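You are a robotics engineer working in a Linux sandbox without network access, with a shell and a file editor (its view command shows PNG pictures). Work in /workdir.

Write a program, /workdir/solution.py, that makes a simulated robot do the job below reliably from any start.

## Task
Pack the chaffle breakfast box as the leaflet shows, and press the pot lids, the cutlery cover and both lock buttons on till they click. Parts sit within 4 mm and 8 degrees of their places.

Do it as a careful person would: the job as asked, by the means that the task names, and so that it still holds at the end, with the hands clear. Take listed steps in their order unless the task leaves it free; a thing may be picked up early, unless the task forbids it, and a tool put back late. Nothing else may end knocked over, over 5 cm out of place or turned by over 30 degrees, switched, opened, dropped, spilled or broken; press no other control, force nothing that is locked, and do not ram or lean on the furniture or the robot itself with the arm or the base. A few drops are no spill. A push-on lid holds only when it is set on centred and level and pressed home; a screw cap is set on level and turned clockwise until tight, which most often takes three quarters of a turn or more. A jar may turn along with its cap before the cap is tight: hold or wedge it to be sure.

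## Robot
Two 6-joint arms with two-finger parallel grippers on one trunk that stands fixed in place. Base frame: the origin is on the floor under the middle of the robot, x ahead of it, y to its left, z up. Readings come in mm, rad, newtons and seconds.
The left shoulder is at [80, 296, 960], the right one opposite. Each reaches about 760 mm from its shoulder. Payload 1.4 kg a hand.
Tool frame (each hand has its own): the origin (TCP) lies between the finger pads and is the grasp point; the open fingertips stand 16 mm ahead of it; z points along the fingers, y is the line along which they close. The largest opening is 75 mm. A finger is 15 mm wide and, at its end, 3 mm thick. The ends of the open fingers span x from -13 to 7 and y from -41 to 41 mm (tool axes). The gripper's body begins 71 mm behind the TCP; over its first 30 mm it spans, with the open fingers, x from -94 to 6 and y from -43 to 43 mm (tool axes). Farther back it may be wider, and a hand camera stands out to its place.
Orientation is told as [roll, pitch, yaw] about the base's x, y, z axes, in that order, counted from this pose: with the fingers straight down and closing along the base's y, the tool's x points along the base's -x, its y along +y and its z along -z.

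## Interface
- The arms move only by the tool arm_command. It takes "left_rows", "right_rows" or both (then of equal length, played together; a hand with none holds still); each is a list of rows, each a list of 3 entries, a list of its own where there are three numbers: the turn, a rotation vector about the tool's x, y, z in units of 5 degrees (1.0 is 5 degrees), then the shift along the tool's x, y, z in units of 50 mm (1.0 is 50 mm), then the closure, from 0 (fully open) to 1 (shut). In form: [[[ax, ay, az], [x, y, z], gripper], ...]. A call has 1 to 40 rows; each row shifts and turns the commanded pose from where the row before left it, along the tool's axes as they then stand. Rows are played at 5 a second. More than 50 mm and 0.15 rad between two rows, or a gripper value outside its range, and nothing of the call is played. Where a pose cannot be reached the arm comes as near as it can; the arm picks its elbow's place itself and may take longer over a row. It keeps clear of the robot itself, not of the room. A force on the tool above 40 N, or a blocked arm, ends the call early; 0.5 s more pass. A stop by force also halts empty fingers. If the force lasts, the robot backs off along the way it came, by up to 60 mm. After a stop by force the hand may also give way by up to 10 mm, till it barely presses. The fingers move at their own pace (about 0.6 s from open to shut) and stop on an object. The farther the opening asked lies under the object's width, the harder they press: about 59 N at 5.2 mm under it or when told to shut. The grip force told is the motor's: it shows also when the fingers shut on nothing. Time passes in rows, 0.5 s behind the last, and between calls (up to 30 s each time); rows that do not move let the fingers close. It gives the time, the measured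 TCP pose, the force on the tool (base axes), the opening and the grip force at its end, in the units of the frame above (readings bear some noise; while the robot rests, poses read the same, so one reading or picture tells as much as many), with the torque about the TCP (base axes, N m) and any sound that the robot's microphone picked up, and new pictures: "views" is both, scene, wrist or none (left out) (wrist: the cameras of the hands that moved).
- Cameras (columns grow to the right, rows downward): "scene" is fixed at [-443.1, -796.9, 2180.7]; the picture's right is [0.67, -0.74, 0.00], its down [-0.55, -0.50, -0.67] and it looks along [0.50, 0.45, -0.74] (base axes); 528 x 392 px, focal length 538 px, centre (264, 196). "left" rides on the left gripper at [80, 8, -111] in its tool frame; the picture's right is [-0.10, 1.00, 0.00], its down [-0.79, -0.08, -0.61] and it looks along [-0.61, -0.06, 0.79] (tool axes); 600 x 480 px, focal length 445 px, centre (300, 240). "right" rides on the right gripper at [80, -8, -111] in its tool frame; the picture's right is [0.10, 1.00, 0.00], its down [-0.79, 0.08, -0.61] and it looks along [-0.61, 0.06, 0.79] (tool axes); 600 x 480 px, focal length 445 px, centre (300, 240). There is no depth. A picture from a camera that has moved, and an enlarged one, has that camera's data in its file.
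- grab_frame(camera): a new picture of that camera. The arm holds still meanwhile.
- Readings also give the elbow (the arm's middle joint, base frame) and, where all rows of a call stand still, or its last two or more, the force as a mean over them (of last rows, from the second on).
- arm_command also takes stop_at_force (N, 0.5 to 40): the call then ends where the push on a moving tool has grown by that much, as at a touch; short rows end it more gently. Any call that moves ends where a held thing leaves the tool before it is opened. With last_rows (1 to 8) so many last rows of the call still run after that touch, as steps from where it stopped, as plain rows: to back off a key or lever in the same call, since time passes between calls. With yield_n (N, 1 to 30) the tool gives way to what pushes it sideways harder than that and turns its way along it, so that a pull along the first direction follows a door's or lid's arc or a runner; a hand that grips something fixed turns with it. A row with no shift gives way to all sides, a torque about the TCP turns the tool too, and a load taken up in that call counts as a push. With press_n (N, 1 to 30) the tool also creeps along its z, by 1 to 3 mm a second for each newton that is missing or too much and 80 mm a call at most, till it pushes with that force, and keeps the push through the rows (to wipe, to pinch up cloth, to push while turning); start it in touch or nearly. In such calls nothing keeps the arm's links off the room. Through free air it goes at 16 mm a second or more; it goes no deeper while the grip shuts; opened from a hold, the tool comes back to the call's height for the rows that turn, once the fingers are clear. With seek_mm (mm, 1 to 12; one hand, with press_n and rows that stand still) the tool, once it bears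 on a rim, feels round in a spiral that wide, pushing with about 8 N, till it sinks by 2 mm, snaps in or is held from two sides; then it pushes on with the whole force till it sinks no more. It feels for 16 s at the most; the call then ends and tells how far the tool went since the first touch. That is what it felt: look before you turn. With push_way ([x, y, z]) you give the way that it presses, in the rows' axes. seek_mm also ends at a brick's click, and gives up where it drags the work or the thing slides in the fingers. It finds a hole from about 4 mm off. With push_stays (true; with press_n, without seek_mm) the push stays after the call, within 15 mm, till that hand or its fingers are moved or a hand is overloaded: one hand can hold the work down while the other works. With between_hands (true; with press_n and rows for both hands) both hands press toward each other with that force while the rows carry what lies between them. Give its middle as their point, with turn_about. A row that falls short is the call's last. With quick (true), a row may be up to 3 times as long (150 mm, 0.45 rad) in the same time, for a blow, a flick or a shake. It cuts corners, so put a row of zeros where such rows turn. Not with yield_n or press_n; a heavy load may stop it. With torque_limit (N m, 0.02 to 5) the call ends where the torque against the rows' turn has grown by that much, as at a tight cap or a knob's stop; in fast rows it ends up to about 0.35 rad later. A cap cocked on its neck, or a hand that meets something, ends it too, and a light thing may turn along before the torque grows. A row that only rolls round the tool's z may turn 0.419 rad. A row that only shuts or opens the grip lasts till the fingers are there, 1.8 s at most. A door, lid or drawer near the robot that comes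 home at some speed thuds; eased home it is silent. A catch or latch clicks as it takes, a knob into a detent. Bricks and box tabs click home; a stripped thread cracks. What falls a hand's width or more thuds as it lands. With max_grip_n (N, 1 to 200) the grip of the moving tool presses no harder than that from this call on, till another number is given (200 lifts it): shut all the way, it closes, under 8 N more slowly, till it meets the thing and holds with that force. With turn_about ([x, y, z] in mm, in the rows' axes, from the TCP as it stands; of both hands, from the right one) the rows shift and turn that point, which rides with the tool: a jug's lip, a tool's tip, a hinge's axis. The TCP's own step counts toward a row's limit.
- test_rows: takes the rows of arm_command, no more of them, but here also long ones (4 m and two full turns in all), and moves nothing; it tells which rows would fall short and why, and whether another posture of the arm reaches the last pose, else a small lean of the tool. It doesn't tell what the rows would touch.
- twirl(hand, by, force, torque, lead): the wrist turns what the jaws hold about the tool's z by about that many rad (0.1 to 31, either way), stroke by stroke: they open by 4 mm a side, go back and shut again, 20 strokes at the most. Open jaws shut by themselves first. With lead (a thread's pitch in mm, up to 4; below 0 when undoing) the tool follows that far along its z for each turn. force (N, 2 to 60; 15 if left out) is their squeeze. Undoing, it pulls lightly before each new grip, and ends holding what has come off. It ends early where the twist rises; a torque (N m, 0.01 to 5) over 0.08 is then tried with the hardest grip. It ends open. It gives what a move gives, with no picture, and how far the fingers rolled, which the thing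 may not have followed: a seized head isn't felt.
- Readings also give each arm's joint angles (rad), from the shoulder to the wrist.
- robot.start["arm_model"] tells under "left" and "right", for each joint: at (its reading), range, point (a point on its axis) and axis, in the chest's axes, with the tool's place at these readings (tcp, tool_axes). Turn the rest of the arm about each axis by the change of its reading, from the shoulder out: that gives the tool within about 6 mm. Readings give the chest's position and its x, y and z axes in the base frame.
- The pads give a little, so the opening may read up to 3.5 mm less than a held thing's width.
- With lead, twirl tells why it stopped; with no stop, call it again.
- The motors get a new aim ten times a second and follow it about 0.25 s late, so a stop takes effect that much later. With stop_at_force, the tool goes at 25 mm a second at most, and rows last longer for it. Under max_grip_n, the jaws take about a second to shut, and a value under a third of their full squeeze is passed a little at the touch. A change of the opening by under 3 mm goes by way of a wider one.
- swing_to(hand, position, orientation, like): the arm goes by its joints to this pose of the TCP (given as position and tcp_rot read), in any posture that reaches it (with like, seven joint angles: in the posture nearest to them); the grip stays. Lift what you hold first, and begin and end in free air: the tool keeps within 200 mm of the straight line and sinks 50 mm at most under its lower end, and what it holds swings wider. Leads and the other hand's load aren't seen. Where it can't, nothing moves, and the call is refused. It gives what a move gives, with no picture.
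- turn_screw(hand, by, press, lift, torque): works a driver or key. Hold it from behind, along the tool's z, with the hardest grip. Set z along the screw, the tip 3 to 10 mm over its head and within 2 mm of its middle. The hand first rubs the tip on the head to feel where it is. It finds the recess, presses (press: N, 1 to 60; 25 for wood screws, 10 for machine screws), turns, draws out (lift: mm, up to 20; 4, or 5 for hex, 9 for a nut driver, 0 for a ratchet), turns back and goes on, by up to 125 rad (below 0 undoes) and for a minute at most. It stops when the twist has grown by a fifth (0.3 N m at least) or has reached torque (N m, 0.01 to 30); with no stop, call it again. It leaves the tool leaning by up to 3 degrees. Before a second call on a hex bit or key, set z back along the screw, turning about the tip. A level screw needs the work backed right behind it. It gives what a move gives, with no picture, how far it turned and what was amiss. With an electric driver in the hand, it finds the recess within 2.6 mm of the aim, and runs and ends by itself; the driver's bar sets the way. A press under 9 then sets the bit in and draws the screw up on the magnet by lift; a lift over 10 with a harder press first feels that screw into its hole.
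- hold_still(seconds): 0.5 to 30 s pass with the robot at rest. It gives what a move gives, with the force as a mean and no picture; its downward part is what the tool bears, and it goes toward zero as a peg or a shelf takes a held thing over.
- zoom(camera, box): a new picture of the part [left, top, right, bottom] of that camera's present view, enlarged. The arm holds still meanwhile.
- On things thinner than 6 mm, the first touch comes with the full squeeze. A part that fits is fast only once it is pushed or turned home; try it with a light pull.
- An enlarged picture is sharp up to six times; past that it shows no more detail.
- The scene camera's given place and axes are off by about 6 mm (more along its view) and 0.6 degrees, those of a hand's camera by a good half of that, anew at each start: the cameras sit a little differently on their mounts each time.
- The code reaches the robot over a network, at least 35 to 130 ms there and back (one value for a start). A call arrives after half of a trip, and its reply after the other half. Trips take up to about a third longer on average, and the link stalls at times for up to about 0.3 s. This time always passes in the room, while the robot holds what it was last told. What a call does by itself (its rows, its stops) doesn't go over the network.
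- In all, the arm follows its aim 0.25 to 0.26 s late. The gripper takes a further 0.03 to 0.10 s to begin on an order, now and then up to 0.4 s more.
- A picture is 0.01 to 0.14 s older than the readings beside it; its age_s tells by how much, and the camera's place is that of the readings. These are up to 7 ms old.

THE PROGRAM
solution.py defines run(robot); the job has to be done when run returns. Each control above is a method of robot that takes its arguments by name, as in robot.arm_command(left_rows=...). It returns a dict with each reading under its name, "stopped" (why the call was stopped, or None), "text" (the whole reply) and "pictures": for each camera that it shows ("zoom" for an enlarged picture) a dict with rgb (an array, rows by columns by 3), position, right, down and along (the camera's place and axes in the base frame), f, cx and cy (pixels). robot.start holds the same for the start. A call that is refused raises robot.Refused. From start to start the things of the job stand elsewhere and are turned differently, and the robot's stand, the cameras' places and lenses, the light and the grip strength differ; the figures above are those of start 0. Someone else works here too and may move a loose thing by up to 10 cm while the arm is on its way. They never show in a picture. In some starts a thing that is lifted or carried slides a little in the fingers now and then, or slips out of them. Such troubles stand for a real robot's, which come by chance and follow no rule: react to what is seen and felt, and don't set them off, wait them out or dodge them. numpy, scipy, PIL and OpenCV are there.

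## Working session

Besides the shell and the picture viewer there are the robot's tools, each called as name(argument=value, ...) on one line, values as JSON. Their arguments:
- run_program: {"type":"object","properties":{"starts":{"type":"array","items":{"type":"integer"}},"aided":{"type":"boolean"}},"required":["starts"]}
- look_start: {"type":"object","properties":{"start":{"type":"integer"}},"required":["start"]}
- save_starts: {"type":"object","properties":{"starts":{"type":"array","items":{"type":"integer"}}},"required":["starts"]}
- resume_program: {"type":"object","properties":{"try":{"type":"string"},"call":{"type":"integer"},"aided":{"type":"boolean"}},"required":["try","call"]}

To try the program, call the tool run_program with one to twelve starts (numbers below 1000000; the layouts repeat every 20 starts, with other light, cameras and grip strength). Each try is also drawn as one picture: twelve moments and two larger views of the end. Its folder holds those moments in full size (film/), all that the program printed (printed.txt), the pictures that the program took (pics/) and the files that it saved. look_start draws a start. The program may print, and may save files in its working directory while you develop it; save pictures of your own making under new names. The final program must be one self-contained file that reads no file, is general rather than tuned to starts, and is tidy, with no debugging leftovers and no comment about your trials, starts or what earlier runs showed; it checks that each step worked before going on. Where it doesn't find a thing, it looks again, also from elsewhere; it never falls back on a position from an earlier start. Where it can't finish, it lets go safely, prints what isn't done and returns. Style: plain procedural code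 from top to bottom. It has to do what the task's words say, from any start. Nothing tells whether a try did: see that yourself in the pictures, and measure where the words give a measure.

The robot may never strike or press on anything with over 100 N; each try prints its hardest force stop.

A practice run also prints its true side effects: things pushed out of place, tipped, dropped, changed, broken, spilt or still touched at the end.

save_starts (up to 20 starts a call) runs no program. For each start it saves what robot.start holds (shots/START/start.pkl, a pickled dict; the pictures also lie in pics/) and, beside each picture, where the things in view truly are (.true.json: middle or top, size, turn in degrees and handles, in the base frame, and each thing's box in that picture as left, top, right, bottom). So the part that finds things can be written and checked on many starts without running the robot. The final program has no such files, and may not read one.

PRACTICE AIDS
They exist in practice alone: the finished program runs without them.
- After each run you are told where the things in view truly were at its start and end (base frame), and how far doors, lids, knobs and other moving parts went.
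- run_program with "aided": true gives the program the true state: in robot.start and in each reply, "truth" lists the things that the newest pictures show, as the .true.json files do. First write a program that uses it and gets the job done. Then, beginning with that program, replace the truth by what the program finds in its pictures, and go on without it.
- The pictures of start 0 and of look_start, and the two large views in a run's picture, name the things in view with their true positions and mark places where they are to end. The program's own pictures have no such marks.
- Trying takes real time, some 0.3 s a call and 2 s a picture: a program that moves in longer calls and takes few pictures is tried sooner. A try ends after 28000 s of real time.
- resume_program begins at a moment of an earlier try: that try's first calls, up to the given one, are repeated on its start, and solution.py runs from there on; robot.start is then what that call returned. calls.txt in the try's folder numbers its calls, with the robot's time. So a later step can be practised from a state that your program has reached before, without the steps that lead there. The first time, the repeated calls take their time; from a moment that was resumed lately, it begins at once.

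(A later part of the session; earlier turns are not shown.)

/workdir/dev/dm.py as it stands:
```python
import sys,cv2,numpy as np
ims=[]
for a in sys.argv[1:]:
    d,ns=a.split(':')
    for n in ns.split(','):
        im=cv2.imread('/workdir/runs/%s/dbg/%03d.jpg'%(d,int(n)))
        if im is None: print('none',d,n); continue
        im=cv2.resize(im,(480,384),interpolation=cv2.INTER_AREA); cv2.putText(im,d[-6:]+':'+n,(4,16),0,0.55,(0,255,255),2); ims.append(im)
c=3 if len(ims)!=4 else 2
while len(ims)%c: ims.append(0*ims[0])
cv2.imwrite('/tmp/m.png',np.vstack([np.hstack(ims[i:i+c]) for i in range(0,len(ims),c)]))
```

run_program(starts=[163,153,162,160,167,168,177,151])

```text
start 163: the program ran to its end; ended at 1197 s after 901 calls; force stops 0; side effects: none; picture: runs/039_start163/film.png
truly, at the start (base frame, mm): breakfast box middle [556.0, -47.0, 778.0], turned -89.0 degrees; long divider middle [636.0, 183.0, 775.0], turned -103.0 degrees; short divider middle [605.0, 190.0, 775.0], turned -103.0 degrees; short divider middle [574.0, 197.0, 775.0], turned -103.0 degrees; ice pack middle [790.0, 368.0, 766.0], turned 100.0 degrees; chaffle half middle [499.0, 344.0, 763.0], turned 91.0 degrees; chaffle half middle [364.0, 101.0, 763.0], turned 10.0 degrees; chaffle half middle [403.0, 443.0, 763.0], turned -21.0 degrees; chaffle half middle [361.0, 357.0, 769.0], turned 173.0 degrees; sausage link middle [343.0, 296.0, 750.0], turned -7.0 degrees; sausage link middle [545.0, 420.0, 750.0], turned 102.0 degrees; syrup pot middle [362.0, -127.0, 759.0], turned 49.0 degrees; cream cheese pot middle [370.0, 42.0, 759.0], turned 81.0 degrees; breakfast box lid middle [598.0, -350.0, 748.0], turned -90.0 degrees; travel fork middle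 [399.0, -430.0, 744.0], turned -94.0 degrees; travel spoon middle [331.0, -376.0, 744.0], turned -92.0 degrees
truly, at the end (base frame, mm): breakfast box middle [419.0, -69.0, 778.0], turned -89.0 degrees; breakfast box lid middle [419.0, -69.0, 810.0], turned -89.0 degrees; travel fork middle [431.0, -69.0, 811.0], turned -89.0 degrees; travel spoon middle [407.0, -68.0, 811.0], turned -90.0 degrees; cutlery cover middle [419.0, -69.0, 816.0], turned -89.0 degrees; lock button middle [421.0, -192.0, 815.0], turned -105.0 degrees; sausage board middle [435.0, 345.0, 744.0], turned -91.0 degrees; toast rack middle [448.0, 190.0, 751.0], turned -90.0 degrees; divider stand middle [566.0, 192.0, 752.0], turned -82.0 degrees; linen caddy middle [553.0, 710.0, 771.0], turned -90.0 degrees
packed: long divider 1.2 mm/0 deg, short divider 1.4 mm/0 deg, short divider 0.9 mm/0 deg, lid 0.1 mm/0 deg, ice pack 2.3 mm/0 deg, cover clicked, cheese pot 0.7 mm/0 deg, syrup pot 0.5 mm/0 deg, fork 0.9 mm/0 deg, pot lid clicked, pot lid clicked, button clicked, button clicked, chaffle 1.4 mm/1 deg, chaffle 1.6 mm/0 deg, chaffle 1.7 mm/0 deg, chaffle 2.0 mm/1 deg, sausage 1.0 mm/2 deg, sausage 1.7 mm/0 deg, spoon 1.0 mm/1 deg
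the job is done
ended, setbacks 1 failed []

start 153: the program ran to its end; ended at 1277 s after 969 calls; force stops 0; side effects: none; picture: runs/039_start153/film.png
truly, at the start (base frame, mm): breakfast box middle [536.0, -92.0, 778.0], turned -94.0 degrees; long divider middle [735.0, 120.0, 775.0], turned -102.0 degrees; short divider middle [704.0, 127.0, 775.0], turned -102.0 degrees; short divider middle [673.0, 134.0, 775.0], turned -102.0 degrees; ice pack middle [677.0, 285.0, 766.0], turned 178.0 degrees; chaffle half middle [566.0, 296.0, 763.0], turned 139.0 degrees; chaffle half middle [421.0, 160.0, 770.0], turned -98.0 degrees; chaffle half middle [383.0, 389.0, 768.0], turned -88.0 degrees; chaffle half middle [485.0, 151.0, 770.0], turned -98.0 degrees; sausage link middle [451.0, 283.0, 756.0], turned 150.0 degrees; sausage link middle [287.0, 225.0, 750.0], turned -90.0 degrees; syrup pot middle [298.0, -20.0, 759.0], turned -150.0 degrees; cream cheese pot middle [400.0, -40.0, 759.0], turned 100.0 degrees; breakfast box lid middle [548.0, -400.0, 748.0], turned -90.0 degrees; travel fork middle [343.0, -384.0, 744.0], turned -94.0 degrees; travel spoon middle [287.0, -374.0, 744.0], turned -83.0 degrees
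truly, at the end (base frame, mm): breakfast box middle [416.0, -83.0, 778.0], turned -95.0 degrees; breakfast box lid middle [417.0, -84.0, 810.0], turned -95.0 degrees; travel fork middle [429.0, -85.0, 811.0], turned -95.0 degrees; travel spoon middle [406.0, -82.0, 811.0], turned -96.0 degrees; cutlery cover middle [417.0, -84.0, 816.0], turned -95.0 degrees; lock button middle [406.0, -206.0, 815.0], turned 30.0 degrees; lock button middle [426.0, 39.0, 815.0], turned 99.0 degrees; sausage board middle [388.0, 295.0, 744.0], turned -90.0 degrees; linen caddy middle [503.0, 660.0, 771.0], turned -90.0 degrees; toast rack middle [437.0, 157.0, 751.0], turned -98.0 degrees
packed: long divider 1.2 mm/0 deg, short divider 0.6 mm/0 deg, short divider 1.1 mm/0 deg, lid 0.0 mm/0 deg, ice pack 2.9 mm/2 deg, cover clicked, cheese pot 0.4 mm/0 deg, syrup pot 0.7 mm/0 deg, fork 0.5 mm/0 deg, pot lid clicked, pot lid clicked, button clicked, button clicked, chaffle 2.0 mm/1 deg, chaffle 1.5 mm/1 deg, chaffle 1.5 mm/1 deg, chaffle 1.4 mm/0 deg, sausage 1.5 mm/2 deg, sausage 0.7 mm/1 deg, spoon 1.7 mm/1 deg
the job is done
ended, setbacks 2 failed []

start 162: the program ran to its end; ended at 1495 s after 1133 calls; force stops 0; side effects: none; picture: runs/039_start162/film.png
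truly, at the start (base frame, mm): breakfast box middle [563.0, -110.0, 778.0], turned -90.0 degrees; long divider middle [745.0, 158.0, 775.0], turned -79.0 degrees; short divider middle [713.0, 152.0, 775.0], turned -79.0 degrees; short divider middle [682.0, 146.0, 775.0], turned -79.0 degrees; ice pack middle [675.0, 291.0, 766.0], turned 119.0 degrees; chaffle half middle [401.0, 253.0, 769.0], turned -141.0 degrees; chaffle half middle [328.0, 308.0, 763.0], turned 79.0 degrees; chaffle half middle [332.0, 146.0, 763.0], turned 100.0 degrees; chaffle half middle [753.0, 307.0, 763.0], turned 61.0 degrees; sausage link middle [485.0, 367.0, 759.0], turned 43.0 degrees; sausage link middle [506.0, 239.0, 750.0], turned 178.0 degrees; syrup pot middle [431.0, 16.0, 759.0], turned -121.0 degrees; cream cheese pot middle [387.0, -48.0, 759.0], turned -85.0 degrees; breakfast box lid middle [598.0, -400.0, 748.0], turned -90.0 degrees; travel fork middle [370.0, -448.0, 744.0], turned -118.0 degrees; travel spoon middle [383.0, -189.0, 744.0], turned 9.0 degrees
truly, at the end (base frame, mm): breakfast box middle [414.0, -69.0, 778.0], turned -90.0 degrees; breakfast box lid middle [415.0, -70.0, 810.0], turned -90.0 degrees; travel fork middle [426.0, -69.0, 811.0], turned -90.0 degrees; travel spoon middle [403.0, -69.0, 811.0], turned -91.0 degrees; cutlery cover middle [415.0, -70.0, 816.0], turned 90.0 degrees; lock button middle [415.0, 54.0, 815.0], turned -78.0 degrees; lock button middle [413.0, -192.0, 815.0], turned -74.0 degrees; sausage board middle [453.0, 319.0, 744.0], turned -106.0 degrees; linen caddy middle [553.0, 660.0, 771.0], turned -90.0 degrees; toast rack middle [448.0, 140.0, 751.0], turned -90.0 degrees
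packed: long divider 0.7 mm/0 deg, short divider 1.3 mm/1 deg, short divider 0.9 mm/0 deg, lid 0.4 mm/0 deg, ice pack 2.1 mm/1 deg, cover clicked, cheese pot 0.8 mm/0 deg, syrup pot 1.3 mm/0 deg, fork 0.6 mm/0 deg, pot lid clicked, pot lid clicked, button clicked, button clicked, chaffle 0.2 mm/1 deg, chaffle 1.4 mm/1 deg, chaffle 1.0 mm/1 deg, chaffle 2.2 mm/0 deg, sausage 1.6 mm/0 deg, sausage 2.0 mm/0 deg, spoon 1.8 mm/0 deg
the job is done
ended, setbacks 4 failed []

start 160: the program ran to its end; ended at 1324 s after 982 calls; force stops 0; side effects: none; picture: runs/039_start160/film.png
truly, at the start (base frame, mm): breakfast box middle [571.0, 8.0, 778.0], turned -94.0 degrees; long divider middle [729.0, 255.0, 775.0], turned -118.0 degrees; short divider middle [701.0, 270.0, 775.0], turned -118.0 degrees; short divider middle [673.0, 285.0, 775.0], turned -118.0 degrees; ice pack middle [613.0, 460.0, 766.0], turned -78.0 degrees; chaffle half middle [434.0, 163.0, 768.0], turned 118.0 degrees; chaffle half middle [551.0, 385.0, 763.0], turned -179.0 degrees; chaffle half middle [555.0, 273.0, 746.0], turned -71.0 degrees; chaffle half middle [333.0, 328.0, 763.0], turned 76.0 degrees; sausage link middle [375.0, 517.0, 750.0], turned -45.0 degrees; sausage link middle [688.0, 450.0, 750.0], turned 55.0 degrees; syrup pot middle [364.0, -37.0, 759.0], turned 80.0 degrees; cream cheese pot middle [437.0, 53.0, 759.0], turned 82.0 degrees; breakfast box lid middle [596.0, -305.0, 748.0], turned -89.0 degrees; travel fork middle [400.0, -338.0, 744.0], turned -94.0 degrees; travel spoon middle [341.0, -366.0, 744.0], turned -82.0 degrees
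truly, at the end (base frame, mm): breakfast box middle [414.0, -66.0, 778.0], turned -91.0 degrees; breakfast box lid middle [414.0, -67.0, 810.0], turned -91.0 degrees; travel fork middle [425.0, -68.0, 811.0], turned -91.0 degrees; travel spoon middle [402.0, -66.0, 811.0], turned -91.0 degrees; cutlery cover middle [414.0, -67.0, 816.0], turned -90.0 degrees; lock button middle [415.0, 57.0, 815.0], turned -163.0 degrees; lock button middle [413.0, -189.0, 815.0], turned -177.0 degrees; sausage board middle [425.0, 418.0, 744.0], turned -97.0 degrees; toast rack middle [458.0, 237.0, 751.0], turned -84.0 degrees
packed: long divider 1.3 mm/0 deg, short divider 1.0 mm/1 deg, short divider 1.2 mm/0 deg, lid 0.4 mm/0 deg, ice pack 2.5 mm/0 deg, cover clicked, cheese pot 0.4 mm/0 deg, syrup pot 0.5 mm/0 deg, fork 1.1 mm/0 deg, pot lid clicked, pot lid clicked, button clicked, button clicked, chaffle 2.2 mm/0 deg, chaffle 2.2 mm/0 deg, chaffle 2.4 mm/1 deg, chaffle 3.0 mm/1 deg, sausage 1.3 mm/0 deg, sausage 1.6 mm/0 deg, spoon 1.2 mm/0 deg
the job is done
ended, setbacks 2 failed []

start 167: the program ran to its end; ended at 1041 s after 849 calls; force stops 0; side effects: none; picture: runs/039_start167/film.png
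truly, at the start (base frame, mm): breakfast box middle [564.0, -3.0, 778.0], turned -88.0 degrees; long divider middle [631.0, 238.0, 775.0], turned -65.0 degrees; short divider middle [602.0, 225.0, 775.0], turned -65.0 degrees; short divider middle [573.0, 211.0, 775.0], turned -65.0 degrees; ice pack middle [716.0, 284.0, 766.0], turned 117.0 degrees; chaffle half middle [333.0, 170.0, 763.0], turned -95.0 degrees; chaffle half middle [346.0, 308.0, 763.0], turned -109.0 degrees; chaffle half middle [466.0, 391.0, 772.0], turned 110.0 degrees; chaffle half middle [529.0, 431.0, 763.0], turned -82.0 degrees; sausage link middle [397.0, 465.0, 759.0], turned -3.0 degrees; sausage link middle [692.0, 484.0, 750.0], turned -10.0 degrees; syrup pot middle [407.0, 12.0, 759.0], turned -124.0 degrees; cream cheese pot middle [462.0, -184.0, 759.0], turned -87.0 degrees; breakfast box lid middle [598.0, -300.0, 748.0], turned -90.0 degrees; travel fork middle [389.0, -342.0, 744.0], turned -90.0 degrees; travel spoon middle [326.0, -350.0, 744.0], turned -93.0 degrees
truly, at the end (base frame, mm): breakfast box middle [423.0, -5.0, 778.0], turned -88.0 degrees; breakfast box lid middle [423.0, -5.0, 810.0], turned -88.0 degrees; travel fork middle [435.0, -5.0, 811.0], turned -88.0 degrees; travel spoon middle [411.0, -5.0, 811.0], turned -88.0 degrees; cutlery cover middle [423.0, -5.0, 816.0], turned -88.0 degrees; lock button middle [427.0, -128.0, 815.0], turned 72.0 degrees; lock button middle [420.0, 118.0, 815.0], turned 21.0 degrees; sausage board middle [422.0, 430.0, 744.0], turned -89.0 degrees; toast rack middle [448.0, 240.0, 751.0], turned -90.0 degrees; divider stand middle [597.0, 223.0, 752.0], turned -65.0 degrees
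packed: long divider 1.0 mm/0 deg, short divider 0.6 mm/0 deg, short divider 1.2 mm/0 deg, lid 0.0 mm/0 deg, ice pack 1.8 mm/0 deg, cover clicked, cheese pot 0.6 mm/0 deg, syrup pot 1.1 mm/0 deg, fork 0.7 mm/0 deg, pot lid clicked, pot lid clicked, button clicked, button clicked, chaffle 1.9 mm/0 deg, chaffle 2.5 mm/1 deg, chaffle 2.1 mm/1 deg, chaffle 2.2 mm/1 deg, sausage 2.4 mm/3 deg, sausage 1.7 mm/0 deg, spoon 0.8 mm/0 deg
the job is done
ended, setbacks 1 failed []

start 168: the program ran to its end; ended at 1388 s after 967 calls; force stops 0; side effects: none; picture: runs/039_start168/film.png
truly, at the start (base frame, mm): breakfast box middle [553.0, 3.0, 778.0], turned -87.0 degrees; long divider middle [653.0, 276.0, 775.0], turned -84.0 degrees; short divider middle [621.0, 272.0, 775.0], turned -84.0 degrees; short divider middle [589.0, 269.0, 775.0], turned -84.0 degrees; ice pack middle [775.0, 154.0, 766.0], turned 62.0 degrees; chaffle half middle [485.0, 393.0, 772.0], turned 136.0 degrees; chaffle half middle [775.0, 309.0, 763.0], turned 61.0 degrees; chaffle half middle [332.0, 158.0, 763.0], turned 86.0 degrees; sausage link middle [349.0, 470.0, 750.0], turned 88.0 degrees; sausage link middle [359.0, 337.0, 750.0], turned 90.0 degrees; syrup pot middle [414.0, -23.0, 759.0], turned 101.0 degrees; cream cheese pot middle [335.0, -33.0, 759.0], turned 56.0 degrees; breakfast box lid middle [598.0, -300.0, 748.0], turned -90.0 degrees; travel fork middle [322.0, -370.0, 744.0], turned -86.0 degrees; travel spoon middle [386.0, -310.0, 744.0], turned -84.0 degrees; pot lid middle [392.0, 125.0, 745.0], turned 118.0 degrees
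truly, at the end (base frame, mm): breakfast box middle [431.0, -25.0, 778.0], turned -86.0 degrees; breakfast box lid middle [432.0, -24.0, 810.0], turned -86.0 degrees; travel fork middle [445.0, -24.0, 811.0], turned -88.0 degrees; travel spoon middle [420.0, -25.0, 811.0], turned -86.0 degrees; cutlery cover middle [432.0, -24.0, 816.0], turned 94.0 degrees; lock button middle [422.0, 97.0, 815.0], turned -79.0 degrees; lock button middle [440.0, -148.0, 815.0], turned 134.0 degrees; sausage board middle [455.0, 438.0, 744.0], turned -105.0 degrees; toast rack middle [468.0, 242.0, 751.0], turned -101.0 degrees
packed: long divider 1.3 mm/0 deg, short divider 1.1 mm/0 deg, short divider 0.9 mm/0 deg, lid 0.2 mm/0 deg, ice pack 2.2 mm/1 deg, cover clicked, cheese pot 1.4 mm/0 deg, syrup pot 1.0 mm/0 deg, fork 1.9 mm/2 deg, pot lid clicked, pot lid clicked, button clicked, button clicked, chaffle 2.0 mm/1 deg, chaffle 2.4 mm/0 deg, chaffle 1.8 mm/0 deg, chaffle 1.9 mm/0 deg, sausage 2.7 mm/0 deg, sausage 2.2 mm/0 deg, spoon 0.7 mm/1 deg
the job is done
ended, setbacks 6 failed []

start 177: the program ran to its end; ended at 1632 s after 1264 calls; force stops 0; side effects: none; picture: runs/039_start177/film.png
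truly, at the start (base frame, mm): breakfast box middle [532.0, -162.0, 778.0], turned 89.0 degrees; long divider middle [614.0, 127.0, 775.0], turned -88.0 degrees; short divider middle [582.0, 126.0, 775.0], turned -88.0 degrees; short divider middle [550.0, 125.0, 775.0], turned -88.0 degrees; ice pack middle [514.0, 249.0, 766.0], turned -177.0 degrees; chaffle half middle [497.0, 118.0, 763.0], turned 104.0 degrees; chaffle half middle [630.0, 296.0, 763.0], turned -129.0 degrees; chaffle half middle [785.0, 160.0, 763.0], turned -132.0 degrees; chaffle half middle [651.0, 6.0, 763.0], turned -169.0 degrees; sausage link middle [518.0, 335.0, 750.0], turned -117.0 degrees; sausage link middle [417.0, 357.0, 750.0], turned -127.0 degrees; syrup pot middle [280.0, 231.0, 759.0], turned -40.0 degrees; cream cheese pot middle [390.0, -7.0, 759.0], turned -96.0 degrees; breakfast box lid middle [548.0, -450.0, 748.0], turned -90.0 degrees; travel fork middle [344.0, -500.0, 744.0], turned -81.0 degrees; travel spoon middle [275.0, -473.0, 744.0], turned 83.0 degrees
truly, at the end (base frame, mm): breakfast box middle [343.0, -230.0, 778.0], turned 66.0 degrees; breakfast box lid middle [341.0, -230.0, 810.0], turned -114.0 degrees; cutlery cover middle [342.0, -230.0, 820.0], turned -114.0 degrees; lock button middle [293.0, -343.0, 815.0], turned 2.0 degrees; lock button middle [392.0, -118.0, 815.0], turned 169.0 degrees; sausage board middle [373.0, 257.0, 744.0], turned -88.0 degrees; linen caddy middle [503.0, 610.0, 771.0], turned -90.0 degrees; toast rack middle [393.0, 110.0, 751.0], turned -103.0 degrees
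packed: long divider 1.4 mm/0 deg, short divider 0.7 mm/1 deg, short divider 1.2 mm/1 deg, lid 0.4 mm/0 deg, ice pack 1.7 mm/0 deg, cover 3.7 mm/1 deg, cheese pot 2.2 mm/0 deg, syrup pot 0.9 mm/0 deg, pot lid clicked, pot lid clicked, button clicked, button clicked, chaffle 2.1 mm/1 deg, chaffle 2.2 mm/0 deg, chaffle 2.2 mm/1 deg, chaffle 2.3 mm/0 deg, sausage 1.4 mm/3 deg, sausage 1.5 mm/3 deg, spoon 1.9 mm/0 deg
not done: fork
ended, setbacks 15 failed [(17, 'matmul: Input operand 1 does not have enough dimensions (has 0, gufunc core with signature (n?,k),(k,m?)->(n?,m?) requires 1)'), (19, 'the cover sits askew')]

start 151: the program ran to its end; ended at 989 s after 779 calls; force stops 0; side effects: none; picture: runs/039_start151/film.png
truly, at the start (base frame, mm): breakfast box middle [539.0, 62.0, 778.0], turned -95.0 degrees; long divider middle [581.0, 308.0, 775.0], turned -90.0 degrees; short divider middle [549.0, 308.0, 775.0], turned -90.0 degrees; short divider middle [517.0, 307.0, 775.0], turned -90.0 degrees; ice pack middle [679.0, 436.0, 766.0], turned -39.0 degrees; chaffle half middle [527.0, 435.0, 763.0], turned -120.0 degrees; chaffle half middle [294.0, 404.0, 763.0], turned -56.0 degrees; chaffle half middle [430.0, 416.0, 772.0], turned -78.0 degrees; chaffle half middle [273.0, 133.0, 763.0], turned 72.0 degrees; sausage link middle [334.0, 483.0, 756.0], turned 177.0 degrees; sausage link middle [519.0, 532.0, 750.0], turned 1.0 degrees; syrup pot middle [282.0, 247.0, 759.0], turned -79.0 degrees; cream cheese pot middle [379.0, 174.0, 759.0], turned 62.0 degrees; breakfast box lid middle [549.0, -263.0, 748.0], turned -90.0 degrees; travel fork middle [362.0, -275.0, 744.0], turned -90.0 degrees; travel spoon middle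 [400.0, -38.0, 744.0], turned 96.0 degrees
truly, at the end (base frame, mm): breakfast box middle [427.0, -9.0, 778.0], turned -95.0 degrees; breakfast box lid middle [428.0, -10.0, 810.0], turned -95.0 degrees; travel fork middle [440.0, -10.0, 811.0], turned -95.0 degrees; travel spoon middle [416.0, -9.0, 811.0], turned -95.0 degrees; cutlery cover middle [428.0, -10.0, 816.0], turned -95.0 degrees; lock button middle [416.0, -132.0, 815.0], turned -152.0 degrees; lock button middle [437.0, 113.0, 815.0], turned -155.0 degrees; sausage board middle [401.0, 427.0, 744.0], turned -89.0 degrees; toast rack middle [398.0, 290.0, 751.0], turned -90.0 degrees; divider stand middle [549.0, 308.0, 752.0], turned -89.0 degrees
packed: long divider 1.4 mm/0 deg, short divider 1.5 mm/1 deg, short divider 1.2 mm/1 deg, lid 0.3 mm/0 deg, ice pack 1.1 mm/0 deg, cover clicked, cheese pot 0.9 mm/0 deg, syrup pot 0.4 mm/0 deg, fork 0.8 mm/0 deg, pot lid clicked, pot lid clicked, button clicked, button clicked, chaffle 0.7 mm/1 deg, chaffle 1.3 mm/0 deg, chaffle 1.4 mm/1 deg, chaffle 2.2 mm/1 deg, sausage 2.2 mm/1 deg, sausage 0.8 mm/0 deg, spoon 0.9 mm/0 deg
the job is done
ended, setbacks 0 failed []
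```

```bash
cd /workdir; for s in 163 153 162 160 167 168 177 151; do echo == $s; grep -E "STANDMARK|UNWEDGE|FORCED|MAKE WAY|!!!|left the tool" runs/039_start$s/log.txt | cut -c1-170 | awk '/STANDMARK/{if(m==""){m=$5}else{print $1,"marks hang",m,"stay",$5,"views",$7;m=""};next}{print}'; done
```

```text
== 163
 197.9 c138 p44 recover !!! the button is not where it was [54.9, 38.9]
 335.2 c238 p64 UNWEDGE [ 0.3 33.5  7.6] outward lean -3.39
340.7 marks hang 0.17 stay 0.52 views 2
 385.1 c274 p72 UNWEDGE [-1.2  0.3 10.3] outward lean -0.00
389.3 marks hang 0.34 stay 0.72 views 2
 422.3 c306 p80 UNWEDGE [ -2.7 -29.6   9.7] outward lean 8.56
 422.3 c306 p80 FORCED
426.5 marks hang 0.11 stay 0.69 views 2
== 153
 287.0 c204 p55 UNWEDGE [-2.3 35.5  9.5] outward lean 0.41
293.0 marks hang -0.01 stay 0.30 views 2
 368.9 c255 p65 UNWEDGE [-2.8  3.   9. ] outward lean -0.00
372.3 marks hang 0.08 stay 0.32 views 2
 382.6 c266 p70 recover !!! the short divider has slid in the fingers [1.8, 21.1]
 461.6 c326 p79 UNWEDGE [  1.7 -33.4   8.7] outward lean 0.00
 461.6 c326 p79 FORCED
469.6 marks hang 0.06 stay 0.66 views 2
 876.5 c653 p141 recover !!! the cheese pot is not where it was [16.6, 64.8]
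== 162
 307.5 c206 p55 UNWEDGE [ 0.3 32.7  9.4] outward lean -7.48
312.7 marks hang 0.10 stay 0.41 views 2
 355.6 c245 p63 UNWEDGE [1.3 0.5 8.3] outward lean -0.00
359.4 marks hang 0.05 stay 0.35 views 2
 440.4 c307 p75 UNWEDGE [  1.9 -31.5   7.7] outward lean 0.29
 440.4 c307 p75 FORCED
449.0 marks hang 0.29 stay -0.15 views 2
 457.4 c322 p77 recover !!! the stand came up with the short divider [15.2, 16.8]
 501.5 c348 p84 UNWEDGE [  2.3 -31.5   6.5] outward lean 8.95
506.1 marks hang 0.10 stay 0.71 views 2
 674.5 c486 p111 recover !!! the ice pack sits askew [28.4, 24.1]
 700.7 c505 p114 recover !!! the ice pack sits askew [28.4, 28.3]
1391.3 c1050 p207 recover !!! no grip serves for the spoon [41.8, 21.0]
== 160
 238.4 c168 p47  MAKE WAY left 1.95 g drag
 311.5 c217 p55 UNWEDGE [ 1.9 30.1  6.6] outward lean 6.78
 311.5 c217 p55 FORCED
318.5 marks hang 0.01 stay 0.34 views 2
 362.8 c257 p63 UNWEDGE [ 3.5 -1.7  7. ] outward lean 0.00
366.7 marks hang -0.06 stay 0.50 views 2
 408.7 c290 p71 UNWEDGE [  2.5 -34.2   7.3] outward lean 0.63
 408.7 c290 p71 FORCED
420.8 marks hang 0.77 stay 0.01 views 2
 428.1 c303 p73 recover !!! the stand came up with the short divider [14.9, 30.1]
 466.5 c325 p79 UNWEDGE [  7.2 -37.    7.8] outward lean 2.14
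472.6 marks hang -0.04 stay 0.63 views 2
 548.0 c383 p93 recover !!! the sausage is not where it was [59.8, 30.1]
== 167
 220.8 c156 p45 UNWEDGE [ 0.3 31.9  7.8] outward lean 0.33
224.5 marks hang 0.04 stay 0.44 views 2
 267.4 c191 p53 UNWEDGE [0.  1.1 7.7] outward lean -0.00
270.7 marks hang 0.40 stay 0.99 views 2
 313.7 c230 p61 UNWEDGE [  1.  -30.5   8.3] outward lean 1.84
 313.7 c230 p61 FORCED
321.8 marks hang 0.61 stay 0.03 views 2
 329.1 c243 p63 recover !!! the stand came up with the short divider [15.3, 22.1]
 349.8 c263 p69 UNWEDGE [  0.1 -32.2   7.7] outward lean 8.31
355.1 marks hang 0.32 stay 0.96 views 2
== 168
 336.4 c218 p55 UNWEDGE [ 0.3 31.5  8.6] outward lean 0.10
342.8 marks hang 0.04 stay 0.45 views 2
 386.0 c254 p63 UNWEDGE [ 0.5 -0.3  8. ] outward lean -0.00
390.9 marks hang 0.11 stay 0.60 views 2
 430.6 c293 p71 UNWEDGE [ -2.6 -30.9   8. ] outward lean 8.74
439.4 marks hang 0.12 stay 0.76 views 2
 603.7 c409 p94 recover !!! the right hand did not get the ice pack [25.4, 42.3]
 614.1 c415 p96 recover !!! the ice pack has slid in the fingers [25.3, 42.3]
 624.9 c421 p98 recover !!! the ice pack has slid in the fingers [25.3, 42.3]
 721.2 c496 p111 recover !!! the chaffle is not where it was [32.7, 42.3]
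 825.3 c575 p130 recover !!! the chaffle has shifted [52.5, 42.3]
1193.2 c834 p173 recover !!! the button is not where it was [41.8, 44.9]
== 177
 208.2 c142 p43 UNWEDGE [ 0.4 33.1  7.8] outward lean -2.10
211.4 marks hang 0.03 stay 0.43 views 2
 253.7 c181 p51 UNWEDGE [ 0.  -0.1  8.1] outward lean -0.00
257.6 marks hang 0.04 stay 0.42 views 2
 300.6 c222 p59 UNWEDGE [  0.6 -32.6   7.8] outward lean -0.70
304.5 marks hang 0.34 stay 0.86 views 2
 623.8 c465 p106 recover !!! the chaffle has slid in the fingers [12.2, 30.5]
 857.0 c637 p140 recover !!! the box is not where it was [42.8, 2.4]
 903.0 c666 p147 recover !!! the box is not where it was [14.8, 2.4]
1131.7 c847 p180 recover !!! the fork sits askew [14.8, 11.3]
1138.3 c851 p181 recover !!! the fork is not where it was [14.8, 38.6]
1156.1 c869 p190 recover !!! r=f(*a,**k)
1199.5 c901 p206 recover !!! r=f(*a,**k)
1247.8 c933 p222 recover !!! r=f(*a,**k)
1292.5 c965 p238 recover !!! r=f(*a,**k)
1421.9 c1065 p268 recover !!! the cover sits askew [14.8, 61.4]
1458.7 c1099 p274 recover !!! the cover sits askew [14.8, 61.3]
1488.8 c1130 p280 recover !!! the cover sits askew [14.8, 61.5]
1515.7 c1158 p286 recover !!! the cover sits askew [14.8, 61.5]
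1543.3 c1186 p292 recover !!! the cover sits askew [14.8, 61.2]
1583.9 c1223 p298 recover !!! the cover sits askew [14.8, 61.3]
== 151
 208.6 c147 p47 UNWEDGE [-0.6 32.1  8. ] outward lean -0.18
212.0 marks hang 0.27 stay 0.78 views 2
 252.1 c185 p55 UNWEDGE [-1.4  0.2  8.2] outward lean -0.00
255.5 marks hang 0.33 stay 0.87 views 2
 296.7 c224 p63 UNWEDGE [  1.1 -32.    7.5] outward lean 0.07
300.7 marks hang 0.26 stay 0.99 views 2
 498.7 c385 p95  MAKE WAY left 19.96 g lower
```

```bash
cd /workdir; awk '$1>835 && $1<905' runs/039_start177/log.txt | cut -c1-230; echo ...; awk '$1>1085 && $1<1160' runs/039_start177/log.txt | cut -c1-260; grep -A16 "1156.1 c869 p190 recover" runs/039_start177/log.txt | cut -c1-200
```

```text
 836.1 c626 p137  lower -> [0.] left 0.55 F [-3.  1.  0.] xy [-1.4 -0.2]
 838.6 c629 p137 grab -> opening 2.40
 840.0 c631 p138 way_down -> 4.74
 840.0 c631 p138 set_down right lid [421. -87. 802.] drop 0.00 lean2 roll0
 857.0 c637 p140  observe box s0.12 d[ 0. -0.  0.  0.  0.  0.] lid s0.79 d[-0.6  0.1 -0.2 -0.4 -0.2 -0.1] warp [ 0.2 -0.8  0.3 -0.1 -0.1 -0. ] 
 857.0 c637 p140 recover !!! the box is not where it was [42.8, 2.4]
 863.5 c639 p140  look_for box
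 876.4 c649 p145   find_again -> box False [421. -87. 779.] 89.33
 876.4 c649 p145   find_again -> box True [330. -59. 779.] 64.70
 876.4 c649 p145   refit_riders ->
 876.4 c649 p145  look_for -> [330. -59. 779.] [ 0. -0.  1.]
 876.4 c649 p145 box_goal -> [330. -59.] [ 330. -159.] []
 885.0 c650 p145 grab left box [330. -59. 779.] mark 7.85 which 2 span 3  lean7 roll0 at [47. 82. 62.] slant [-0.  0.  0.]
 887.7 c653 p146  observe box s0.68 d[ 0.9 -0.6 -0.  -0.  -0.   0.1] warp [-0.1 -0.1 -0.1  0.  -0.  -0. ] 
 892.5 c657 p146  lower -> [8.3 0. ] left 1.41 F [ 1. -0.  1.] xy [ 0.3 -0.1]
 894.4 c659 p146 grab -> opening 2.70
 894.4 c659 p146 drag box [-90.4 -42.8   0.    0.    0.    0. ] lean7 roll0
 899.7 c662 p146  settle -> [2.9 8.8 0.2]
 902.0 c664 p146 drag -> [ 333. -159.  779.]
 903.0 c666 p147 observe box s0.51 d[12.3  0.2 -0.2 -0.2 -0.1  3.7] warp [-0.9  0.1 -0.2  0.1 -0.2  0.1] 
 903.0 c666 p147 recover !!! the box is not where it was [14.8, 2.4]
 904.8 c667 p147  look_for box
...
1087.6 c811 p174  observe box s0.88 d[-0.7  0.2 -0.1 -0.1  0.1 -0. ] button s0.77 d[ 0.2 -1.4 -0.2 -0.4 -0.1 -0. ] warp [-0.2 -0.5 -0.3 -0.2 -0.2  0. ] 
1092.1 c816 p174  lower -> [ 9.   4.  -3.5] left 0.50 F [-1. -0.  4.] xy [0.3 0.7]
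1092.1 c816 p174  press right
1093.2 c818 p174   TEXT heard: snap
1095.2 c819 p174  press -> 1 [ 0.   0.9 -0.2]
1098.4 c822 p174 === CHECKPOINT step 17 call 822 cpu 55 rss 573 13:45
1098.4 c822 p174 ##### STEP 17 fork
1098.4 c822 p174 grab right fork [ 338. -501.  744.] mark 14.09 which 0 span 11  lean2 roll0 at [-2.  0. 18.] slant [0. 0. 0.]
1104.7 c825 p175  observe fork s0.91 d[-0.1 -0.2 -0.2 -0.   0.  -0.5] warp [-0.  -0.  -0.6 -0.  -0.  -0. ] 
1109.5 c830 p175  lower -> [0.] left -0.25 F [0. 0. 1.] xy [0.7 0.1]
1111.2 c832 p175 grab -> opening 9.70
1112.6 c834 p176 way_down -> 0.91
1112.6 c834 p176 set_down right fork [ 326. -228.  806.] drop 6.00 lean2 roll0
1121.9 c838 p178  observe box s0.84 d[-1.1 -0.4 -0.1  0.  -0.   0.5] lid s0.84 d[-1.2 -0.4 -0.1  0.  -0.   0.5] fork s0.89 d[-0.4  0.3  0.8 -0.6  0.4  0.1] warp [ 0.1 -1.3 -0.3 -0.2  0.   0.1] 
1124.7 c841 p178  lower -> [11.  6.] left 5.52 F [-1. -1.  0.] xy [0.4 0.3]
1127.4 c843 p178  let_go -> 10.30
1131.7 c847 p180 observe box s0.77 d[-0.   0.1 -0.  -0.  -0.   0.1] lid s0.87 d[-0.3  0.1 -0.  -0.  -0.   0.1] fork s0.46 d[-0.4 -1.1 -1.6 -0.9 -1.1  0.7] warp [ 0.3 -0.8 -0.1 -0.1  0.  -0. ] 
1131.7 c847 p180 seat_error -> fork [-2.3  1.3  4.3] 7.76
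1131.7 c847 p180 recover !!! the fork sits askew [14.8, 11.3]
1135.5 c848 p180 grab right fork [ 324. -227.  815.] mark 11.71 which 0 span 11  lean14 roll13 at [-1.  0. 18.] slant [0. 0. 0.]
1138.3 c851 p181  observe box s0.74 d[-1.4  0.7 -0.  -0.  -0.   0.1] lid s0.87 d[-1.6  0.7 -0.  -0.1 -0.   0.1] fork s0.38 d[ 0.7  2.5  0.7  0.  -0.4  1.4] warp [-0.4 -0.3 -0.4 -0.1 -0.   0. ] 
1138.3 c851 p181 recover !!! the fork is not where it was [14.8, 38.6]
1138.3 c851 p181  look_for box
1148.6 c861 p186   find_again -> box True [ 337. -231.  779.] 66.43
1148.6 c861 p186   refit_riders ->
1148.6 c861 p186  look_for -> [ 337. -231.  779.] [ 0. -0.  1.]
1148.6 c861 p186  look_for fork
1156.1 c869 p190 recover !!! r=f(*a,**k)
1156.1 c869 p190 look_for fork
1156.1 c869 p190 recover !!! r=f(*a,**k)
           ~^^^^^^^^
  File "/workdir/dev/core.py", line 2174, in look_for
    mark, pose = search(name, views, low - 40, high + 40, guesses)
                 ~~~~~~^^^^^^^^^^^^^^^^^^^^^^^^^^^^^^^^^^^^^^^^^^^
  File "/workdir/dev/drv.py", line 27, in g
    try: r=f(*a,**k)
           ~^^^^^^^^
  File "/workdir/dev/core.py", line 2105, in search
    follow(box, pose)
    ~~~~~~^^^^^^^^^^^
  File "/workdir/dev/core.py", line 1873, in follow
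    follow(rider, pose @ inverse(part['pose']) @ rider['pose'])
    ~~~~~~^^^^^^^^^^^^^^^^^^^^^^^^^^^^^^^^^^^^^^^^^^^^^^^^^^^^^
  File "/workdir/dev/core.py", line 1873, in follow
    follow(rider, pose @ inverse(part['pose']) @ rider['pose'])
                  ~~~~~~~~~~~~~~~~~~~~~~~~~~~~~^~~~~~~~~~~~~~~
```

```bash
cd /workdir; awk '$1>=626 && $1<=640' runs/039_start177/calls.txt | tr '\n' ';'; grep -n "^ *8[12][0-9]\." runs/039_start177/log.txt | cut -c1-220 | tail -8; grep "^ *83[0-5]\." runs/039_start177/log.txt | cut -c1-220; python3 dev/dm.py 039_start177:136,137,138,139,176,177,178,179,180; ls runs/039_start177/film
```

```text
626 836.1 s arm_command;627 836.9 s arm_command;628 837.7 s arm_command;629 838.6 s arm_command;630 840.0 s arm_command;631 840.1 s grab_frame;632 844.8 s arm_command;633 853.4 s arm_command;634 854.1 s arm_command;635 857.0 s arm_command;636 857.0 s grab_frame;637 857.1 s grab_frame;638 858.9 s arm_command;639 863.5 s arm_command;640 865.9 s arm_command;259: 826.4 c621 p136 still_seated -> chaffle True True None
260: 826.4 c621 p136 seat_error -> chaffle [-1.   1.3 -1.6] 0.10
261: 826.4 c621 p136 still_seated -> chaffle True True None
262: 826.4 c621 p136 seat_error -> sausage [-0.9  0.2 -1. ] 3.42
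263: 826.4 c621 p136 still_seated -> sausage True True None
264: 826.4 c621 p136 seat_error -> sausage [-0.6  0.2 -1.4] 2.55
265: 826.4 c621 p136 still_seated -> sausage True True None
266: 826.4 c621 p136 grab right lid [ 543. -451.  748.] mark 15.34 which 1 span 3  lean2 roll0 at [  4. -24.  24.] slant [0. 0. 0.]
 833.6 c624 p137  observe lid s0.97 d[-0.9  0.4  0.1 -0.1  0.1  0. ] warp [-0.1 -0.   0.3 -0.1 -0.   0. ] 
00_0s.png
01_46s.png
02_100s.png
03_150s.png
04_237s.png
05_377s.png
06_580s.png
07_757s.png
08_932s.png
09_1088s.png
10_1345s.png
11_1632s.png
```

View /tmp/m.png

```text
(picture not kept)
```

```bash
cd /workdir; grep -n "fork\|spoon\|TRAY\|def lid_kind" src/b_models.py src/h_grips.py src/g_finding.py | cut -c1-220; sed -n '/^def lid_kind/,/^$/p;/^def cutlery/,/^$/p' src/b_models.py; sed -n 1,60p src/h_grips.py; sed -n '/^def seating/,/^def parking/p' src/h_grips.py
```

```text
src/b_models.py:87:def lid_kind():
src/b_models.py:123:    'fork': cutlery_kind('yellow', block(35.3, 71, -9, 9, 0.5, 3.5)),
src/b_models.py:124:    'spoon': cutlery_kind('orange', disc(1, (1.5, 4.5)) * [18, 9, 1] + [53, 0, 0]),
src/h_grips.py:34:    'fork': [pinch(10.8, area(-65, 18, 2, 8), 50)], 'spoon': [pinch(10.8, area(-65, 18, 2, 8), 50)],
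src/h_grips.py:40:           'lid': 0.3, 'cover': 0.15, 'fork': 0.4, 'spoon': 0.4}
src/h_grips.py:41:DROPS = {'sausage': (0, 8), 'ice pack': (0, 26), 'fork': (6, 11), 'spoon': (6, 11), 'chaffle': (0, 8)}
src/h_grips.py:42:RELEASE = {'fork': 3, 'spoon': 3}
def lid_kind():
    tabs = [block(s * 110.3, s * 134, -13.6, 13.6, 0, 4.9) for s in (1, -1)]
    plate, tray = block(-110.8, 110.8, -82.7, 82.7, 0, 4.2), block(-77.7, 77.7, -24.8, 24.8, 4.2, 16.7)
    walls = [block(-77.7, 77.7, y - 1.3, y + 1.3, 4.2, 16.7) for y in (-23.5, 0, 23.5)]
    walls += [block(s * 75.1, s * 77.7, -24.8, 24.8, 4.2, 16.7) for s in (1, -1)]
    lines = [tray, tray[1::2]] + [disc(4.1, (4.9,), x) for x in PINS] + [panel(-75.1, 75.1, s * 1.3, s * 22.2, 16.7) for s in (1, -1)]
    return kind('teal', [plate] + tabs + walls, outlines=[(c, 'teal') for c in [plate] + tabs] + [(c, None) for c in lines], hull=plate)

def cutlery_kind(colour, head):
    pieces = [rounded(block(-69.5, 19.5, -3.9, 3.9, 1.5, 7.5), 1.5), block(20, 37, -3.2, 3.2, 0.3, 4), head]
    return kind(colour, pieces, flip=False, hull=block(-71, 71, -5.4, 5.4, 0, 8))



# ---------------------------------------------------------------- choosing grips

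PAD = np.array([(x, 0, z) for z in np.arange(14, -11, -2.5) for x in np.arange(3, max(-13, 0.92 * z - 19), -2.5)])
FACE_CENTRE = np.array([100, 70])


def pinch(width, corners, enough, frame=np.eye(4), merit=0.):
    """Two opposite faces of a part, across the y of a frame; enough is the area (mm2) that holds well."""
    face = np.zeros(2 * FACE_CENTRE[::-1], np.float32)
    cv2.fillConvexPoly(face, cv2.convexHull(np.round(corners + FACE_CENTRE).astype(np.int32)), 1)
    return dict(width=width, face=cv2.blur(face, (3, 3)), points=cv2.findNonZero(face)[:, 0] - FACE_CENTRE,
                enough=enough, frame=frame, merit=merit)


def area(x0, x1, z0, z1):
    return block(x0, x1, 0, 0, z0, z1)[:, ::2]


def lying_pinch(height, length, thick):
    """Across the height of a plate that has fallen over."""
    return pinch(height, area(-length / 2, length / 2, -thick / 2, thick / 2), 10 * thick, shift(z=height / 2) @ about(0, np.pi / 2), -1.)


PINCHES = {
    'long divider': [pinch(3, area(-77, 77, 2, 53), 200), lying_pinch(54, 150, 6)],
    'short divider': [pinch(3, area(-50, 50, 2, 53), 200), lying_pinch(54, 96, 6)],
    'chaffle': [pinch(12.8, 43 * np.c_[np.cos(np.linspace(0, np.pi)), np.sin(np.linspace(0, np.pi))], 170), lying_pinch(46.4, 12, 9)],
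    'ice pack': [pinch(24, area(-41, 41, 5, 50), 120), lying_pinch(53, 80, 13), pinch(24, area(-43, 43, 47, 53), 120, merit=-8.)],
    'sausage': [pinch(19.8, area(-36, 36, 8, 12), 50)],
    'syrup pot': [pinch(38.2, area(-2, 2, 1, 37), 70)], 'cheese pot': [pinch(38.2, area(-2, 2, 1, 37), 70)],
    'pot lid': [pinch(45.2, area(-2, 2, 1, 9), 32)], 'button': [pinch(20, area(-2, 2, 1, 12), 42)],
    'fork': [pinch(10.8, area(-65, 18, 2, 8), 50)], 'spoon': [pinch(10.8, area(-65, 18, 2, 8), 50)],
    'cover': [pinch(57.2, area(-78, 78, 1, 11), 90)],
    'lid': [pinch(49.6, area(-75, 75, 5, 16), 100)] + [pinch(2.6, area(-40, 40, 5, 16), 100, shift(y=y), -2.) for y in (-23.5, 23.5)],
    'box': [pinch(9.5, area(-4.7, 4.7, 25, 54), 130, shift(y=s * 78.1)) for s in (1, -1)]
    + [pinch(2.5, area(30 * e, 95 * e, 30, 61), 220, shift(y=s * 81.5)) for s in (1, -1) for e in (1, -1)]}
SLANTED = {'long divider': 1., 'short divider': 1., 'chaffle': 1.2, 'ice pack': 1.2, 'sausage': 0.8,
           'lid': 0.3, 'cover': 0.15, 'fork': 0.4, 'spoon': 0.4}
DROPS = {'sausage': (0, 8), 'ice pack': (0, 26), 'fork': (6, 11), 'spoon': (6, 11), 'chaffle': (0, 8)}
RELEASE = {'fork': 3, 'spoon': 3}
LEVEL_MERIT = np.array([-np.inf, 0, 1.4, 2.3, 2.8, 3.])
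HOVER = 45.


def shape_grips(name, which, tools):
    """Centres tool poses, in the part's frame, between the faces of their pinches and tells how well they hold.

    A tool may come at a slant; 'grip' is its pose once the part has turned into the fingers.
    A grip is 'sound' if the part may be lifted with it.
    """
    count = len(tools)
    out = dict(which=which, tool=tools.copy(), grip=tools.copy(), sound=np.zeros(count, bool),
               span=np.zeros(count), width=np.zeros(count), mark=np.zeros(count))
    for k, faces in enumerate(PINCHES[name]):
        these = which == k
        local = inverse(faces['frame']) @ tools[these]
        pads, sign = apply(local, PAD), np.sign(local[:, 1, 1])
        across = local[:, :3, 1] * sign[:, None]
def seating(part, seat, maps):
    """The task of setting a part into its seat. A way of doing it: its spin, its end for end, the height to let go from."""
    name, lift = part['kind'], max(25., TABLE + RIM + 14 - seat[2, 3])

    def drop_for(ways):
        return np.interp(ways[:, 2], (0.23, 1), DROPS.get(name, (0, 0)))

    def poses_for(ways):
        return seat @ about(2, np.pi * (ways[:, 1] > 0.5) * KINDS[name]['flip']) @ spin_of(name, ways[:, 0])

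    def judge(hand, grips, ways):
        tools = shift(z=drop_for(ways)) @ poses_for(ways) @ grips['grip'][:, None]
        worth = -0.15 * drop_for(ways) - 3 * (ways[:, 1] > 0.5) * (name == 'lid')
        return rate(hand, tools, grips['width'][:, None] + (0 if name in RELEASE else 4), worth, maps, lift)
    return dict(key='leave', judge=judge, drop=drop_for, poses=poses_for, size=3, lift=lift,
                count=40 if KINDS[name]['spin'] is not None else 12 if name in DROPS else 4)


def parking(part, maps, hands, reserved=(), tilt=(0, 0, 0)):
```

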